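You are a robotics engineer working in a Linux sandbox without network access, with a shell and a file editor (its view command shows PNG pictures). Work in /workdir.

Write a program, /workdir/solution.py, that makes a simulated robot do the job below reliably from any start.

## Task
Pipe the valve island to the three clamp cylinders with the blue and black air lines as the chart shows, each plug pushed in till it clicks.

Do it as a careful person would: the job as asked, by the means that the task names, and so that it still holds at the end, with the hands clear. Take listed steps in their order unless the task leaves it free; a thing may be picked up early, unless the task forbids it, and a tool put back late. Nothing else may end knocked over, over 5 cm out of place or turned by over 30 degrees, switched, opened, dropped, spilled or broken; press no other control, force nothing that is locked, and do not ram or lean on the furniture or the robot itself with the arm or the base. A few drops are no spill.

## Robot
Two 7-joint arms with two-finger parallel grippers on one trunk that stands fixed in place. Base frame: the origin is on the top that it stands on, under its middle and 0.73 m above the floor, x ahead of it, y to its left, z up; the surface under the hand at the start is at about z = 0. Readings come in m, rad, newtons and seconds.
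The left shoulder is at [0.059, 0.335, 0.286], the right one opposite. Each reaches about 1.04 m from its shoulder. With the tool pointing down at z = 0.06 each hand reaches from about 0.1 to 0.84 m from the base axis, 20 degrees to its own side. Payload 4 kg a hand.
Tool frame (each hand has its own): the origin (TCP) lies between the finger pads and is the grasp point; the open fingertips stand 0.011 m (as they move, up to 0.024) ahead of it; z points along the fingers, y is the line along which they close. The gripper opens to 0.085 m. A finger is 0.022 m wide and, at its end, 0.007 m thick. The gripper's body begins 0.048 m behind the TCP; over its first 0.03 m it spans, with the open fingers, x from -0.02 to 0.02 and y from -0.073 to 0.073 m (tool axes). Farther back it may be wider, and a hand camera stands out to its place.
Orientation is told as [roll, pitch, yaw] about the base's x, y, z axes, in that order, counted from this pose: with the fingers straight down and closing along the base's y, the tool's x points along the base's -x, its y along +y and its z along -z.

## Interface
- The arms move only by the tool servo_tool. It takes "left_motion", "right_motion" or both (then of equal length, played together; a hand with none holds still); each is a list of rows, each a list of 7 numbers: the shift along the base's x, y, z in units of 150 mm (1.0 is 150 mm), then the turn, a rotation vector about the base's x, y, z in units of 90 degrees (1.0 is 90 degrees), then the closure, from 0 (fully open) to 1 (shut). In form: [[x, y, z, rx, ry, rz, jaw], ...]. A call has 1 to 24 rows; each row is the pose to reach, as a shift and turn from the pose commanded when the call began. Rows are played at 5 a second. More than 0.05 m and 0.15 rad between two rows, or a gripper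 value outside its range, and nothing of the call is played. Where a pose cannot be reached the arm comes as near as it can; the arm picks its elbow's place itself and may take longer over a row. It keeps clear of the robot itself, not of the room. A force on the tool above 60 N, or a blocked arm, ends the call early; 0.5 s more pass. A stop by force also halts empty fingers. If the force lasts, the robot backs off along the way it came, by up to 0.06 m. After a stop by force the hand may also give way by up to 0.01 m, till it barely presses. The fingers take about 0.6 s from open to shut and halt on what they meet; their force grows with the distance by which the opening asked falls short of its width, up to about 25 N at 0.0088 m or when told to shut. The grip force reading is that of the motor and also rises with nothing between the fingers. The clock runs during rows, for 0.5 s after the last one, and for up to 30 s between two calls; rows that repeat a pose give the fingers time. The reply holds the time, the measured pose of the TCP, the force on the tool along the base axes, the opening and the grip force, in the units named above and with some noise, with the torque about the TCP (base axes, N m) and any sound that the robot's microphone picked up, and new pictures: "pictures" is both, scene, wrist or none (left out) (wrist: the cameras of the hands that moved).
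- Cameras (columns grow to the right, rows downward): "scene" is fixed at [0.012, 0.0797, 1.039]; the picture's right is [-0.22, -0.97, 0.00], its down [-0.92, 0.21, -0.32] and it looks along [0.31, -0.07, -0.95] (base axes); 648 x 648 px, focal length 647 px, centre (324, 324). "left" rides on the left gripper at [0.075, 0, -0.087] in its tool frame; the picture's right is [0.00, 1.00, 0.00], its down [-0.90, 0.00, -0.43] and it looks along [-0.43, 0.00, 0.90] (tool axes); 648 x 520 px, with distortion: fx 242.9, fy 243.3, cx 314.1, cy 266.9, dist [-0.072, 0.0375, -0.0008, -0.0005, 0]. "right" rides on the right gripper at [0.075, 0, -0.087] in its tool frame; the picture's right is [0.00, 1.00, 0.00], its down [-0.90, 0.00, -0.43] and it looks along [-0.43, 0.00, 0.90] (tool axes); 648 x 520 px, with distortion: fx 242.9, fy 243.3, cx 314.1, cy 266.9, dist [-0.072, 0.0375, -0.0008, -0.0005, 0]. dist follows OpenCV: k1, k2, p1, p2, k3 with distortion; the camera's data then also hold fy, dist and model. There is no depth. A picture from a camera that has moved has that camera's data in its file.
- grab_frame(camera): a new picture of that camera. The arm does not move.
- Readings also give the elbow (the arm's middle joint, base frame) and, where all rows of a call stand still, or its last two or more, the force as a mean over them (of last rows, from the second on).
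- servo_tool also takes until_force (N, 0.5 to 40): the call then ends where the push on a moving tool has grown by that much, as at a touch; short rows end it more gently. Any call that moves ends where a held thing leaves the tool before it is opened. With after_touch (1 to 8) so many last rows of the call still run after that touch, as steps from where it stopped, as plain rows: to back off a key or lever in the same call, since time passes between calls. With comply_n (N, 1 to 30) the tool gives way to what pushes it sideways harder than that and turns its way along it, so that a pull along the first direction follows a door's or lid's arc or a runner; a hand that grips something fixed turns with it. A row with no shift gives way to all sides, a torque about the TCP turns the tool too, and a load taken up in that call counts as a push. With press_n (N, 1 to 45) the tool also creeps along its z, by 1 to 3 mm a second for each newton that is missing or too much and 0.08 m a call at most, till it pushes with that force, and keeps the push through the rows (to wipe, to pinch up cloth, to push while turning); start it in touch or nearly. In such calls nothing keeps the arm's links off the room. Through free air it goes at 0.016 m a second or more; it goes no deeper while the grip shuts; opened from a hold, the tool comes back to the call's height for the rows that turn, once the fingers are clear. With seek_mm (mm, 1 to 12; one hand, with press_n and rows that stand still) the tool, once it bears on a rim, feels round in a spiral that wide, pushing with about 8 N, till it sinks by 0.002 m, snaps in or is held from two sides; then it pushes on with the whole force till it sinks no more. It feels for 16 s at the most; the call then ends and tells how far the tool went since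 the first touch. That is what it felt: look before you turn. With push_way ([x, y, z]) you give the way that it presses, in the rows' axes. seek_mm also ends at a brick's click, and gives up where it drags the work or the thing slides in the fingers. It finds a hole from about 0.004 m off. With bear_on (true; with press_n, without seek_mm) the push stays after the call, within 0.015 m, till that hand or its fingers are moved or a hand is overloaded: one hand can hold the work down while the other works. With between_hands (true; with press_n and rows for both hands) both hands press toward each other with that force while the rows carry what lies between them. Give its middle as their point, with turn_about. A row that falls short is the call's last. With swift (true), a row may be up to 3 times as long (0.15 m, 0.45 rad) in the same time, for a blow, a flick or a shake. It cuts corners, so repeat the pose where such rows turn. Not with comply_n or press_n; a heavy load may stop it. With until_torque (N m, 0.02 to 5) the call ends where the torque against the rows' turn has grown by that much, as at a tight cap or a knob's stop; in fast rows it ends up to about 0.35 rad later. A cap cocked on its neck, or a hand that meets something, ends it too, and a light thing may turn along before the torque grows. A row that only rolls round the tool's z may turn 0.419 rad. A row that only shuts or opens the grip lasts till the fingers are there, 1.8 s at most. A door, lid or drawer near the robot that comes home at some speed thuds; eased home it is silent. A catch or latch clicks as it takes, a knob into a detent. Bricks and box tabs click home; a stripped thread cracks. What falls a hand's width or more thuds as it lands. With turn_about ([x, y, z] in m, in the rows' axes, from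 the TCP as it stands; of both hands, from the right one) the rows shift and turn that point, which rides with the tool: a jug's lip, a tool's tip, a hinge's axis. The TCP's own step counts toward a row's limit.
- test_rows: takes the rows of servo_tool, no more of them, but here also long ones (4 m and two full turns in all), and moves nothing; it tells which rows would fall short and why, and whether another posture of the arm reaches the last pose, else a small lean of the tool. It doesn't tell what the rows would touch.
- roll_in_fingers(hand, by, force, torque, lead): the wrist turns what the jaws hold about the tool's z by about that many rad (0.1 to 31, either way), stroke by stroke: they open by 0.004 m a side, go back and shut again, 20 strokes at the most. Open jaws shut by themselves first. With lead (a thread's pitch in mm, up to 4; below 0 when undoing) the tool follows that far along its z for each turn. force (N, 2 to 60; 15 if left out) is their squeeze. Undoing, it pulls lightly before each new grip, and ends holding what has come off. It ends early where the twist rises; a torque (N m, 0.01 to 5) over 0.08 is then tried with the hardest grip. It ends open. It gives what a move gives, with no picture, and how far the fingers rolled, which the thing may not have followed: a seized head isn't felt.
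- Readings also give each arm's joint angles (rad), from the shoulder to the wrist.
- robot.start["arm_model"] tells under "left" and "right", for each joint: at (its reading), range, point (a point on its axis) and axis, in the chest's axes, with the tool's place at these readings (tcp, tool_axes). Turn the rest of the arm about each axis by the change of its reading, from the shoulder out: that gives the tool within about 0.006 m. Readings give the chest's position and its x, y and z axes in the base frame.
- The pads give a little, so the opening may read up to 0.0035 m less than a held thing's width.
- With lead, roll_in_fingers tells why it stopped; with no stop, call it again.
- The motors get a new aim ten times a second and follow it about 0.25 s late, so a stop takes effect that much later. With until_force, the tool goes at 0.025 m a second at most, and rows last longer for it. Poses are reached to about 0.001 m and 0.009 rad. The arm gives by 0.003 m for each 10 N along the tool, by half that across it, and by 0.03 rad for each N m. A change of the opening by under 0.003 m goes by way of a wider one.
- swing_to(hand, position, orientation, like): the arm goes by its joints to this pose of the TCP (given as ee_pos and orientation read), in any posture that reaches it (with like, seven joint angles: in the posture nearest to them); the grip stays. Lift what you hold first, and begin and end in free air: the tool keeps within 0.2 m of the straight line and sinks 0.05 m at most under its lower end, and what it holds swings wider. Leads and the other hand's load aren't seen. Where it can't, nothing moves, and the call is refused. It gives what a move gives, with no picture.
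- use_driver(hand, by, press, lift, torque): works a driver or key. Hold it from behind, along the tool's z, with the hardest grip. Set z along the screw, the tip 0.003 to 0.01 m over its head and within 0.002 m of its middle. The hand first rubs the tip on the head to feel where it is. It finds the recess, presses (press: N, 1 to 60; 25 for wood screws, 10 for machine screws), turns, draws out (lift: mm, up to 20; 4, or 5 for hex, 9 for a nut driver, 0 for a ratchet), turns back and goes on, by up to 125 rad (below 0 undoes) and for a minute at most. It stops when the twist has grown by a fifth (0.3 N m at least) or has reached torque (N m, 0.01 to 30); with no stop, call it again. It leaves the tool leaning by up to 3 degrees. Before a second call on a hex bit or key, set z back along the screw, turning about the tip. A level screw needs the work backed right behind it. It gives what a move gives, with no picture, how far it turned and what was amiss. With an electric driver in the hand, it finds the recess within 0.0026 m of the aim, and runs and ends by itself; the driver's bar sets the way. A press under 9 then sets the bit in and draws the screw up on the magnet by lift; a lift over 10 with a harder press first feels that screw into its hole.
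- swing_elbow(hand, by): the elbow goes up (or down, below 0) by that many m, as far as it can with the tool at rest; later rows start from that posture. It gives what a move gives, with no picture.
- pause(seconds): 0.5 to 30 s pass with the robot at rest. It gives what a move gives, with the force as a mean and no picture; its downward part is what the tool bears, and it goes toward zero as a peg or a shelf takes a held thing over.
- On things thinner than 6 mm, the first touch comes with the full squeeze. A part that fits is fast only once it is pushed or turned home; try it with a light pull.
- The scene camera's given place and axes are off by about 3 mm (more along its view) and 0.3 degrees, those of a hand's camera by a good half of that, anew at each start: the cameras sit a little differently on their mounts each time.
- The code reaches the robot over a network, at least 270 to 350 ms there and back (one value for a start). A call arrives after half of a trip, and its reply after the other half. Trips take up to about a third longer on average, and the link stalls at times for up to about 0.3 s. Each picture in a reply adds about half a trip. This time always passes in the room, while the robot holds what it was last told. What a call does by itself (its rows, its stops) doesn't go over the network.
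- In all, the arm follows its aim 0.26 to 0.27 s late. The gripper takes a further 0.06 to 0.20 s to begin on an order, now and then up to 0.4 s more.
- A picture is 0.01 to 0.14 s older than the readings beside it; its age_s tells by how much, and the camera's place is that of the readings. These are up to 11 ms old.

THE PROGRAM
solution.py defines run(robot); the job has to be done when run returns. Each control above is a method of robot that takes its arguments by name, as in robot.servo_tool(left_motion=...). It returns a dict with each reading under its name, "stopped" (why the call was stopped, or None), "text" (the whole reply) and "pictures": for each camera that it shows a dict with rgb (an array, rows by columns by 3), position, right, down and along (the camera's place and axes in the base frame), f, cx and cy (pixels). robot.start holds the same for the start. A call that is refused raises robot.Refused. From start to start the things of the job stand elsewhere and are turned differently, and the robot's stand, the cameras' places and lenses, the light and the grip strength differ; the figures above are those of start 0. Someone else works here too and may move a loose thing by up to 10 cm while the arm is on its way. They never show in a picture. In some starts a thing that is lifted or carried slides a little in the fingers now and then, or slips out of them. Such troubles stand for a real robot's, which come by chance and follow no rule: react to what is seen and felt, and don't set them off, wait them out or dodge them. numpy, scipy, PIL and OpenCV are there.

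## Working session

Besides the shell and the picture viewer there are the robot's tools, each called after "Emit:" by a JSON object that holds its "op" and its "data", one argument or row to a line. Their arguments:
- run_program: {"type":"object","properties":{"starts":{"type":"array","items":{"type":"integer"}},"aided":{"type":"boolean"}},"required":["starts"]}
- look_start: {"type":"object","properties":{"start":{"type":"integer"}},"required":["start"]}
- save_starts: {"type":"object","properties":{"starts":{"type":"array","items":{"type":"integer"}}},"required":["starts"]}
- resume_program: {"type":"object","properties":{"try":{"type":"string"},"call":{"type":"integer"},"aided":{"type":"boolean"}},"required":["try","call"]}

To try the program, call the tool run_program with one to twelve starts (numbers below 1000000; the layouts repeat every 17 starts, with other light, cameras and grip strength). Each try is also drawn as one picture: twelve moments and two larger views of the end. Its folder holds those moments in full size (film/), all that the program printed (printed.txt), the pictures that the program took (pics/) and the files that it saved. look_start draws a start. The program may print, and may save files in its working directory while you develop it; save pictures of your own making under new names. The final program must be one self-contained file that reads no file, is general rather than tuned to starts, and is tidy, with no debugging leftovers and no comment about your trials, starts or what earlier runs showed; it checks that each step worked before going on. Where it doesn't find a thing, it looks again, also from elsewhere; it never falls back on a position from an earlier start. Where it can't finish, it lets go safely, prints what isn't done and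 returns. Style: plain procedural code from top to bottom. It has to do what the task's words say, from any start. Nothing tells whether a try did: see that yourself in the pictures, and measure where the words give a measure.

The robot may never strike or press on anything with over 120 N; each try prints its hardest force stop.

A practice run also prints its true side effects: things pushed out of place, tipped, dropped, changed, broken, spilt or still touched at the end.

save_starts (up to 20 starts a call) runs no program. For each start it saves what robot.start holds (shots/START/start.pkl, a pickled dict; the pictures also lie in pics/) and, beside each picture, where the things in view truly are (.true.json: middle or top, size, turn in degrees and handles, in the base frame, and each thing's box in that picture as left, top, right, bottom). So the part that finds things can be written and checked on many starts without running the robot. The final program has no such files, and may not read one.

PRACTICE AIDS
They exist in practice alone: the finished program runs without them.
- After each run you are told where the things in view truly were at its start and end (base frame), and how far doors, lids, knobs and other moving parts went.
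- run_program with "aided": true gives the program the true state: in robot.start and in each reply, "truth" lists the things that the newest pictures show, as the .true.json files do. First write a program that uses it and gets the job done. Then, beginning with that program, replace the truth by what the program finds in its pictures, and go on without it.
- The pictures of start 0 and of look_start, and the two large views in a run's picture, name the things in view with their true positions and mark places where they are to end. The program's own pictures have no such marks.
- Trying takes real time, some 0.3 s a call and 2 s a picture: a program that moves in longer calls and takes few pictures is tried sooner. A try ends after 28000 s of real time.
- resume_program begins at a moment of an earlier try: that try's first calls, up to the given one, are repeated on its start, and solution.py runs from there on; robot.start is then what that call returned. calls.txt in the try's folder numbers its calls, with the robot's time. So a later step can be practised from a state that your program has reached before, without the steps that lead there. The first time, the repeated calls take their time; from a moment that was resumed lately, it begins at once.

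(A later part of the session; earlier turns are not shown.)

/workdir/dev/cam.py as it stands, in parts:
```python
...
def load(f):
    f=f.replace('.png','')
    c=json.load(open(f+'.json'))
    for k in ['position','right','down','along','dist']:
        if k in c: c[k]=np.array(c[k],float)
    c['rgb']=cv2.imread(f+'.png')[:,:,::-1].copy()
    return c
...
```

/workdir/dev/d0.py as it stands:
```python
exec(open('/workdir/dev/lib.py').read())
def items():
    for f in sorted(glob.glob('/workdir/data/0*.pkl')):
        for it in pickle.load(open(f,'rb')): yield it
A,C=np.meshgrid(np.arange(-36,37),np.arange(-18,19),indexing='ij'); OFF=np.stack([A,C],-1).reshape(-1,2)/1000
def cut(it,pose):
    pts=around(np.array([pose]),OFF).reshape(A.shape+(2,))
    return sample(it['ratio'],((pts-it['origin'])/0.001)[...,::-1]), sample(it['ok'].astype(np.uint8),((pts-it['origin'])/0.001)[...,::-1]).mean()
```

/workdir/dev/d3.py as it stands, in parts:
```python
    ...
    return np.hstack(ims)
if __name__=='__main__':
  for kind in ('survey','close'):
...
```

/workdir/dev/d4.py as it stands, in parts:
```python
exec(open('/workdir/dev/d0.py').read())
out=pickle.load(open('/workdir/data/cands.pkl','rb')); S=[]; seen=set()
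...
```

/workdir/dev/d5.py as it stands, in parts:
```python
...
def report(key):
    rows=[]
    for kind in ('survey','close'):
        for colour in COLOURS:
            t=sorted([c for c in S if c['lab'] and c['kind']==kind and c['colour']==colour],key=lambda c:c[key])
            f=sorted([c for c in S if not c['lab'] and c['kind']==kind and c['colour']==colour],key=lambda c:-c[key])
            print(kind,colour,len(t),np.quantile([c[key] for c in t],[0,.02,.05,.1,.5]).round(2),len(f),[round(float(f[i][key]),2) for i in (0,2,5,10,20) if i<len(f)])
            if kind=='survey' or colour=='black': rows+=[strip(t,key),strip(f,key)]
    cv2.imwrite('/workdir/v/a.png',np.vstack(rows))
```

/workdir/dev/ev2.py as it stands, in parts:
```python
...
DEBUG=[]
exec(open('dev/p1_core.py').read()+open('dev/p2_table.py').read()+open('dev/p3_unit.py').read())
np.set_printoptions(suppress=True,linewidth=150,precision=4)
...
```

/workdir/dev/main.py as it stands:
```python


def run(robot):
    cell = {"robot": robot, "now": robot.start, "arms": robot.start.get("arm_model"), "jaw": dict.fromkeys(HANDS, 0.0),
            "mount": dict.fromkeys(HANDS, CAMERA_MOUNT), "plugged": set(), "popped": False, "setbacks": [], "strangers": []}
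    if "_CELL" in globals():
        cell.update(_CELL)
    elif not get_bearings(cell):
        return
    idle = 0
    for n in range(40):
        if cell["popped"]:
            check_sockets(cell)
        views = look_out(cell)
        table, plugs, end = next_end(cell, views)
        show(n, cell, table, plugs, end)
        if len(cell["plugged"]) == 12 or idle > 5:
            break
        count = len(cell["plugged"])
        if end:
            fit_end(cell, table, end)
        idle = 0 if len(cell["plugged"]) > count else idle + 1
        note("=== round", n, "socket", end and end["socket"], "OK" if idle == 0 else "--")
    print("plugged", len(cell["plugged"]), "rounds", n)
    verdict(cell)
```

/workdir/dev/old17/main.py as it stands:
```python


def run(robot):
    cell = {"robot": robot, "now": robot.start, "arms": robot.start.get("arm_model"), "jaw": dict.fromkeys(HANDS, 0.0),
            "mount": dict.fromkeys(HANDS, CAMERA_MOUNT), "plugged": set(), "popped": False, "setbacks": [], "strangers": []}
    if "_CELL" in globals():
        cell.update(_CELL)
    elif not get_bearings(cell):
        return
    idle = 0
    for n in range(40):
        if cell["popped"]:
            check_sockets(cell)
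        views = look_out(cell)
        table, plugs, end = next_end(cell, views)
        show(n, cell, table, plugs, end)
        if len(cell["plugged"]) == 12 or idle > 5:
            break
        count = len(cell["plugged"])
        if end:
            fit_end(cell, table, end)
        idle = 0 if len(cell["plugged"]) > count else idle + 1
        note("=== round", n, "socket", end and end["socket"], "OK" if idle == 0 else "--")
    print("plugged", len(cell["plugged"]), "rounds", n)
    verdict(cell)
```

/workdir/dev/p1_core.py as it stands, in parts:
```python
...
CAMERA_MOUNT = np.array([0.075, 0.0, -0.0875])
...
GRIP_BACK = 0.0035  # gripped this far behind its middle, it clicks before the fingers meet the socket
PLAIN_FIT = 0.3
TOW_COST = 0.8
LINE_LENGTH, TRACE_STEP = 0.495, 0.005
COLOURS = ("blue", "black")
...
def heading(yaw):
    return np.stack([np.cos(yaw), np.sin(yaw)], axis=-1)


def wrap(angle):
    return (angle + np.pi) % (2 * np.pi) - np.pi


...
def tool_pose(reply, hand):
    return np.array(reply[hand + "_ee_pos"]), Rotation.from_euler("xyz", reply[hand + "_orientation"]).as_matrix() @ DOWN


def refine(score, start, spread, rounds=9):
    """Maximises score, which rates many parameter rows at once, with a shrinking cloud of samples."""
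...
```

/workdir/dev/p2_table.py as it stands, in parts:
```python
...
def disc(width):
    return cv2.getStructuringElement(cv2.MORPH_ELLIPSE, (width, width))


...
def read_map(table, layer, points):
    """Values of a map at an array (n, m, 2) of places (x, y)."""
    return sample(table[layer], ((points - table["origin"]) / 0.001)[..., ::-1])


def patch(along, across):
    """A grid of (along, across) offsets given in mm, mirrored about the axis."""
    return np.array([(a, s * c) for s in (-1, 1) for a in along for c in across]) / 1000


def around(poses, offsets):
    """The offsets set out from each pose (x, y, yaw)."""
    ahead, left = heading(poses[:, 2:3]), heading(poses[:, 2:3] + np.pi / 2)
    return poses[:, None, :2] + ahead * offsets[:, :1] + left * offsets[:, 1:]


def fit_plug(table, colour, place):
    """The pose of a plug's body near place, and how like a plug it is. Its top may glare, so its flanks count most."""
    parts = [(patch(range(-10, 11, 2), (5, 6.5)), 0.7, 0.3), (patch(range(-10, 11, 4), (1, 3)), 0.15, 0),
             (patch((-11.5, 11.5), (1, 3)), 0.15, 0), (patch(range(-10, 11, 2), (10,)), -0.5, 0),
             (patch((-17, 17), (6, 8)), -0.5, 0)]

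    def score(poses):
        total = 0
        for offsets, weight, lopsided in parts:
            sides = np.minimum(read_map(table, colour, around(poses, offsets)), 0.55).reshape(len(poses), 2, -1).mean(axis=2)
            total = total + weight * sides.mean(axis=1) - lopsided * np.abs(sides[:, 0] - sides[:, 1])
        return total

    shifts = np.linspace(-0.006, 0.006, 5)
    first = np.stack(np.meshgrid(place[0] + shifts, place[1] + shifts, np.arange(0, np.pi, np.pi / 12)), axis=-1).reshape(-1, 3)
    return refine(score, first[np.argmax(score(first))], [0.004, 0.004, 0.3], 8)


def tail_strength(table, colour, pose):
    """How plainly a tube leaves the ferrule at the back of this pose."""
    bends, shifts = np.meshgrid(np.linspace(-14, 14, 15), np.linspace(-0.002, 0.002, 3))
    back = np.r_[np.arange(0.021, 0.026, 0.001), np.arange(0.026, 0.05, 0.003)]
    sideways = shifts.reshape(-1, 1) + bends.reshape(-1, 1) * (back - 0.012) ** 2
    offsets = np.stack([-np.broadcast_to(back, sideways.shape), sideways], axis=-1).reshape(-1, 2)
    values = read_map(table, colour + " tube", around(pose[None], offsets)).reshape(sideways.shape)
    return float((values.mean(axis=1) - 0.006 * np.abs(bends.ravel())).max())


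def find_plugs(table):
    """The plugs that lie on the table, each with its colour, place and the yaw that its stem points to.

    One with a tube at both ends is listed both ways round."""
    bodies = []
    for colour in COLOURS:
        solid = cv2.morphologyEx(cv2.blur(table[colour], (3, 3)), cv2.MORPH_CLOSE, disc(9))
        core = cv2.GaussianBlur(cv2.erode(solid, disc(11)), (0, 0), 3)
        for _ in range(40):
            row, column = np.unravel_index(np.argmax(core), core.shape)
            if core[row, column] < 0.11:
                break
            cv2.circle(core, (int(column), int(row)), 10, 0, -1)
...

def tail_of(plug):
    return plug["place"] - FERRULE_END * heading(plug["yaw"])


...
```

```bash
cd /workdir && mkdir -p dev/old18 && cp dev/p[1-8]_*.py dev/main.py dev/old18/ && python3 - <<'EOF'
s=open('dev/p2_table.py').read()
a=s.index('def fit_plug'); b=s.index('def tail_of')
new='''def fit_plug(table, colour, place):
    """The pose of a plug's body near place, and how like a plug it is. Its top may glare, so its outline counts."""
    side, end = np.linspace(-10, 10, 8), np.linspace(-6, 6, 8)
    outlines = [np.vstack([patch(side, [width]), patch(end, [length])[:, ::-1]]) for width, length in ((6, 10.5), (10.5, 16))]

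    def score(poses):
        inner, outer = [read_map(table, colour, around(poses, outline)) for outline in outlines]
        sides, ends = np.tanh((inner - outer) / 0.2).reshape(-1, 2, 2, 8).mean(axis=3).transpose(1, 0, 2)
        solid = np.sort(np.minimum(inner / 0.35, 1), axis=1)
        return (0.18 * sides.mean(axis=1) + 0.14 * sides.min(axis=1) + 0.21 * ends.mean(axis=1) + 0.1 * ends.min(axis=1)
                + 0.1 * solid.mean(axis=1) + 0.15 * solid[:, :4].mean(axis=1) + 0.13 * (inner - outer).mean(axis=1))

    shifts = np.linspace(-0.0075, 0.0075, 7)
    first = np.stack(np.meshgrid(place[0] + shifts, place[1] + shifts, np.arange(0, np.pi, np.pi / 12)), axis=-1).reshape(-1, 3)
    return refine(score, first[np.argmax(score(first))], [0.003, 0.003, 0.25], 6)


def tail_strength(table, colour, pose):
    """How plainly a tube leaves the ferrule at the back of this pose."""
    bends, shifts = np.meshgrid(np.linspace(-14, 14, 15), np.linspace(-0.002, 0.002, 3))
    back = np.r_[np.arange(0.021, 0.026, 0.001), np.arange(0.026, 0.05, 0.003)]
    sideways = shifts.reshape(-1, 1) + bends.reshape(-1, 1) * (back - 0.012) ** 2
    offsets = np.stack([-np.broadcast_to(back, sideways.shape), sideways], axis=-1).reshape(-1, 2)
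    values = read_map(table, colour + " tube", around(pose[None], offsets)).reshape(sideways.shape)
    return float((values.mean(axis=1) - 0.006 * np.abs(bends.ravel())).max())


def find_plugs(table):
    """The plugs that lie on the table, each with its colour, place and the yaw that its stem points to.

    One with a tube at both ends is listed both ways round."""
    bodies = []
    for colour in COLOURS:
        solid = cv2.morphologyEx(cv2.blur(table[colour], (3, 3)), cv2.MORPH_CLOSE, disc(11))
        core = cv2.GaussianBlur(cv2.erode(solid, disc(11)), (0, 0), 3)
        for _ in range(60):
            row, column = np.unravel_index(np.argmax(core), core.shape)
            if core[row, column] < 0.07:
                break
            cv2.circle(core, (int(column), int(row)), 10, 0, -1)
            bodies.append((colour, *fit_plug(table, colour, table["origin"] + 0.001 * np.array([row, column]))))
    plugs = []
    for colour, pose, fit in sorted(bodies, key=lambda body: -body[2]):
        if fit > FAINT_FIT and all(np.linalg.norm(pose[:2] - plug["place"]) > 0.0135 for plug in plugs):
            tails = {yaw: tail_strength(table, colour, np.r_[pose[:2], yaw]) for yaw in (wrap(pose[2]), wrap(pose[2] + np.pi))}
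            plugs += [{"colour": colour, "place": pose[:2], "yaw": yaw, "fit": fit}
                      for yaw, tail in tails.items() if tail > max(tails.values()) - 0.3]
    return plugs


'''
open('dev/p2_table.py','w').write(s[:a]+new+s[b:])
s=open('dev/p1_core.py').read()
s=s.replace("PLAIN_FIT = 0.3\n","FAINT_FIT, PLAIN_FIT = 0.45, 0.68\n")
open('dev/p1_core.py','w').write(s)
EOF
cat > dev/e1.py <<'EOF'
exec(open('/workdir/dev/d0.py').read())
def tab(it):
    r=it['ratio'].astype(np.float32)/128; dark=it['ok']*(1-r[...,0]).clip(0,1); tint=1.5*(r[...,2]-r[...,0]).clip(0,1)
    t={'origin':it['origin'],'dark':dark,'blue':np.minimum(dark,tint),'black':(dark-tint).clip(0,1)}
    thin = dark - 0.7 * cv2.morphologyEx(dark, cv2.MORPH_OPEN, disc(15))
    for colour in COLOURS: t[colour + " tube"] = cv2.GaussianBlur((np.minimum(t[colour], thin) / 0.35).clip(0, 1), (0, 0), 0.8)
    return t
if __name__=='__main__':
  R=[]; F=[]; t0=time.time(); n=0
  for it in items():
    t=tab(it); ps=find_plugs(t); n+=1
    for tp in it['truth']:
        q=(tp['place']-it['origin'])/0.001
        if tp['z']>0.015 or (q<25).any() or (q>np.array(it['ok'].shape)-25).any(): continue
        im,ok=cut(it,np.r_[tp['place'],tp['yaw']])
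        if ok<0.85: continue
        near=[p for p in ps if np.linalg.norm(p['place']-tp['place'])<0.008 and p['colour']==tp['colour'] and abs(np.sin(p['yaw']-tp['yaw']))<0.45]
        right=[p for p in near if abs(wrap(p['yaw']-tp['yaw']))<1]
        e=None
        if right: d=right[0]['place']-tp['place']; e=(1000*d@heading(tp['yaw']),1000*d@heading(tp['yaw']+np.pi/2),np.degrees(wrap(right[0]['yaw']-tp['yaw'])))
        R.append(dict(name=it['name'],kind=it['kind'],colour=tp['colour'],fit=near[0]['fit'] if near else 0,n=len(near),right=bool(right),e=e,patch=im,z=tp['z'],d=it['X']-tp['place'][0]))
  pickle.dump(R,open('/workdir/data/R.pkl','wb')); print(n,time.time()-t0)
  for kind in ('survey','close'):
    for colour in COLOURS:
        r=[x for x in R if x['kind']==kind and x['colour']==colour]; E=np.array([x['e'] for x in r if x['e'] and x['fit']>0.68])
        print(kind,colour,len(r),'missed',sum(x['n']==0 for x in r),'faint',sum(0<x['fit']<.68 for x in r),'both',sum(x['n']>1 for x in r),'wrong',sum(x['n']>0 and not x['right'] for x in r),E.mean(0).round(1),E.std(0).round(1),np.quantile(abs(E),.98,axis=0).round(1))
EOF
python3 dev/e1.py
```

```text
240 63.12156558036804
survey blue 348 missed 3 faint 2 both 1 wrong 0 [-0.1 -0.2 -0.1] [0.9 0.8 2.3] [1.9 1.8 7.1]
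survey black 494 missed 9 faint 15 both 6 wrong 0 [-0.3 -0.1 -0.5] [0.8 0.7 2.5] [1.9 1.8 5.9]
close blue 23 missed 3 faint 0 both 0 wrong 0 [ 1.   0.1 -0.5] [2.3 0.5 1.9] [5.3 1.2 4.5]
close black 52 missed 2 faint 1 both 5 wrong 1 [ 0.8  0.1 -1. ] [1.4 0.8 3.4] [5.2 2.2 7.1]
```

```bash
cd /workdir && cat > dev/e2.py <<'EOF'
exec(open('/workdir/dev/d0.py').read())
R=pickle.load(open('/workdir/data/R.pkl','rb'))
bad=[x for x in R if x['n']!=1 or not x['right'] or x['fit']<0.68 or (x['kind']=='close' and abs(x['e'][0])>2.5)]
ims=[]
for x in bad:
    im=cv2.resize((x['patch'][::-1,:,::-1].astype(float)*1.7).clip(0,255).astype(np.uint8),None,fx=2.4,fy=2.4,interpolation=cv2.INTER_CUBIC)
    for k,t in enumerate([x['name'].replace('_start','s')[1:],'%s %d n%d %s'%(x['colour'][:3],100*x['fit'],x['n'],'' if x['right'] else 'W'),'z%d d%d %s'%(x['z']*1000,x['d']*1000,'' if not x['e'] else '%.0f'%x['e'][0])]):
        cv2.putText(im,t,(1,10+11*k if k<2 else 170),0,.36,(0,0,255),1)
    ims.append(im)
while len(ims)%13: ims.append(ims[0]*0)
cv2.imwrite('/workdir/v/a.png',np.vstack([np.hstack(ims[k:k+13]) for k in range(0,len(ims),13)]))
EOF
python3 dev/e2.py
```

```text
(no output)
```

View /workdir/v/a.png

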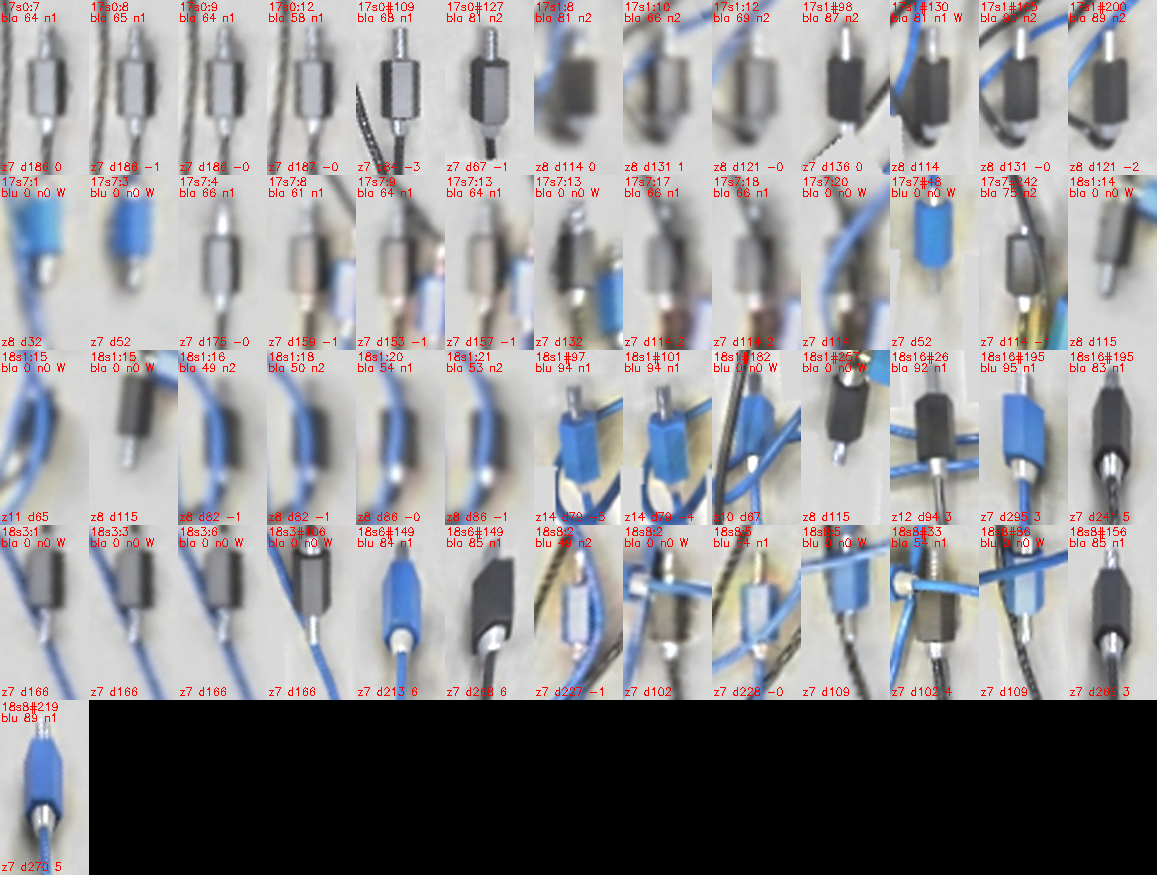

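```bash
cd /workdir && python3 - <<'EOF'
s=open('dev/p2_table.py').read()
a=s.index('def fit_plug'); b=s.index('def tail_strength')
new='''def fit_plug(table, colour, place):
    """The pose of a plug's body near place, and how like a plug it is.

    Its top may glare, so its outline counts. Seen aslant it looks longer, so the ends may move out."""
    side, end = np.linspace(-10, 10, 8), np.linspace(-6, 6, 8)
    outlines = [np.vstack([patch(side, [width]), patch(end, [length])[:, ::-1]]) for width, length in ((6, 10.5), (10.5, 16))]
    outward = np.repeat([(0, 0), (0, 0), (-1, 0), (1, 0)], 8, axis=0)

    def score(poses):
        longer = poses[:, 3, None, None].clip(0, 0.006) * outward
        inner, outer = [read_map(table, colour, around(poses, outline + longer)) for outline in outlines]
        sides, ends = np.tanh((inner - outer) / 0.2).reshape(-1, 2, 2, 8).mean(axis=3).transpose(1, 0, 2)
        solid = np.sort(np.minimum(inner / 0.35, 1), axis=1)
        return (0.18 * sides.mean(axis=1) + 0.14 * sides.min(axis=1) + 0.21 * ends.mean(axis=1) + 0.1 * ends.min(axis=1)
                + 0.1 * solid.mean(axis=1) + 0.15 * solid[:, :4].mean(axis=1) + 0.13 * (inner - outer).mean(axis=1)
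                - STRETCH_COST * np.abs(poses[:, 3]))

    shifts = np.linspace(-0.0075, 0.0075, 7)
    first = np.array(list(itertools.product(place[0] + shifts, place[1] + shifts, np.arange(0, np.pi, np.pi / 12), (0, 0.003))))
    pose, fit = refine(score, first[np.argmax(score(first))], [0.004, 0.004, 0.25, 0.003], 7)
    return pose[:3], fit


'''
s=s[:a]+new+s[b:]
s=s.replace("return poses[:, None, :2] + ahead * offsets[:, :1] + left * offsets[:, 1:]","return poses[:, None, :2] + ahead * offsets[..., :1] + left * offsets[..., 1:]")
open('dev/p2_table.py','w').write(s)
s=open('dev/p1_core.py').read()
s=s.replace("FAINT_FIT, PLAIN_FIT = 0.45, 0.68\n","FAINT_FIT, PLAIN_FIT = 0.45, 0.68\nSTRETCH_COST = 5\n")
open('dev/p1_core.py','w').write(s)
EOF
python3 dev/e1.py; python3 dev/e2.py
```

```text
240 94.93556499481201
survey blue 348 missed 3 faint 2 both 1 wrong 0 [-0.1 -0.2 -0.1] [0.9 0.8 2.2] [1.9 1.7 6.7]
survey black 494 missed 9 faint 10 both 6 wrong 0 [-0.3 -0.1 -0.3] [0.9 0.8 2.6] [1.9 1.9 6. ]
close blue 23 missed 3 faint 0 both 0 wrong 0 [ 1.   0.  -0.2] [2.2 0.4 1.5] [4.9 0.9 3.3]
close black 52 missed 2 faint 1 both 5 wrong 1 [ 0.8  0.1 -0.7] [1.4 0.8 3.2] [5.2 2.2 7.3]
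```

View /workdir/v/a.png

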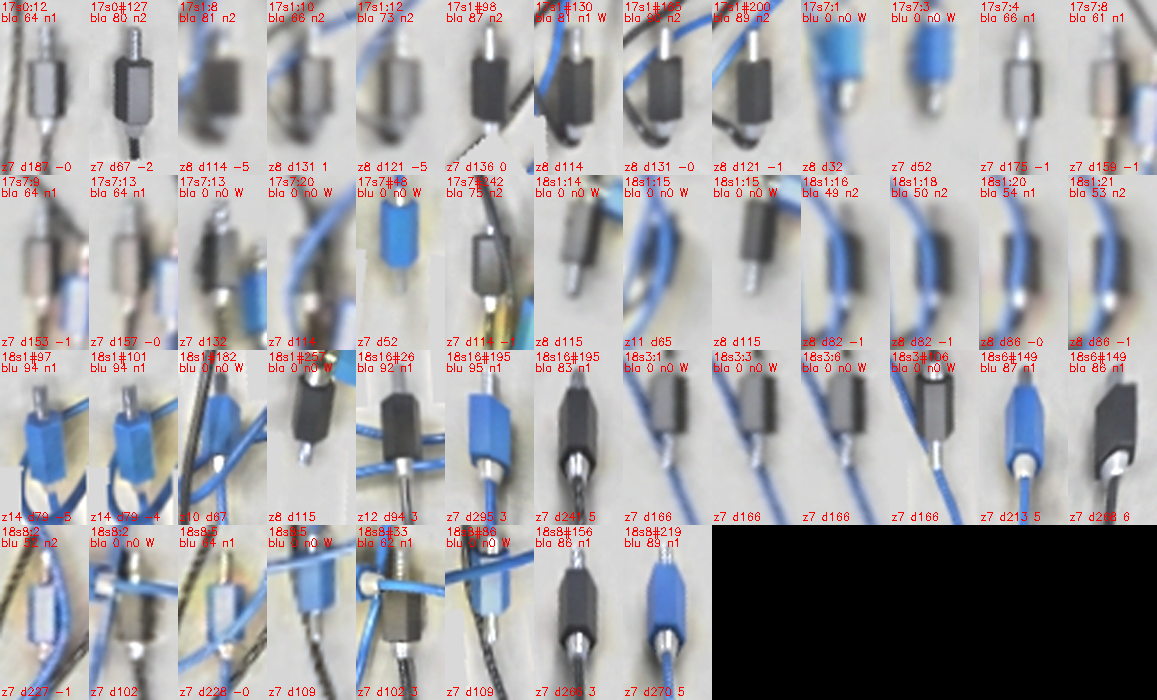

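```bash
cd /workdir && cat > dev/e3.py <<'EOF'
__name__='x'
exec(open('/workdir/dev/e1.py').read())
reps={}; rows=[]
for it in items():
    if it['kind']!='close': continue
    d,c=it['name'].split('#')
    if d not in reps: reps[d]={r['call']:r for r in pickle.load(open(f'/workdir/runs/{d}/replies.pkl','rb'))}
    r=reps[d][int(c)]; h=list(r['pictures'])[0]; tcp,turn=tool_pose(r,h); cam=tcp+turn@CAMERA_MOUNT
    ps=find_plugs(tab(it))
    for tp in it['truth']:
        for p in ps:
            if np.linalg.norm(p['place']-tp['place'])<0.009 and abs(wrap(p['yaw']-tp['yaw']))<0.4 and tp['z']<0.009 and p['fit']>0.72:
                ray=(p['place']-cam[:2])/(cam[2]-0.007); e=(p['place']-tp['place'])*1000
                rows.append((ray@heading(p['yaw']),e@heading(p['yaw']),ray@heading(p['yaw']+np.pi/2),e@heading(p['yaw']+np.pi/2)))
R=np.array(sorted(rows)); 
for k in range(0,len(R),6): print(R[k:k+6,0].mean().round(2),R[k:k+6,1].round(1))
print(np.polyfit(R[:,2],R[:,3],1),R[:,3].std())
EOF
python3 dev/e3.py
```

```text
-0.34 [-1.5 -1.6  0.4 -0.1 -1.4 -0.6]
-0.19 [-0.4 -0.9 -1.5 -0.4 -0.6 -1.9]
-0.03 [-1.4 -1.5 -0.4 -0.9 -1.   1. ]
0.21 [-1.1 -0.1  1.3 -0.4  0.   0.3]
0.34 [-0.3  0.   1.3 -0.9  0.7  0.8]
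0.48 [-0.2  0.9  0.9  0.9  0.4  0.2]
0.49 [0.4 1.1 1.  0.  0.9 0.2]
0.49 [0.8 0.5 0.4 1.8 0.9 0.2]
0.49 [0.9 0.8 0.2 1.2 0.9 0.5]
0.5 [ 0.7  1.   1.3  1.3 -0.4  1.9]
0.61 [1.5 0.7 0.1 1.4 1.  0.6]
0.74 [1.4 1.3 1.7 1.3 3.3 2.5]
1.12 [1.8 2.7 2.2 3.9 4.9 4.7]
1.29 [4.9 6. ]
[0.0347 0.1561] 0.7299673727310507
```

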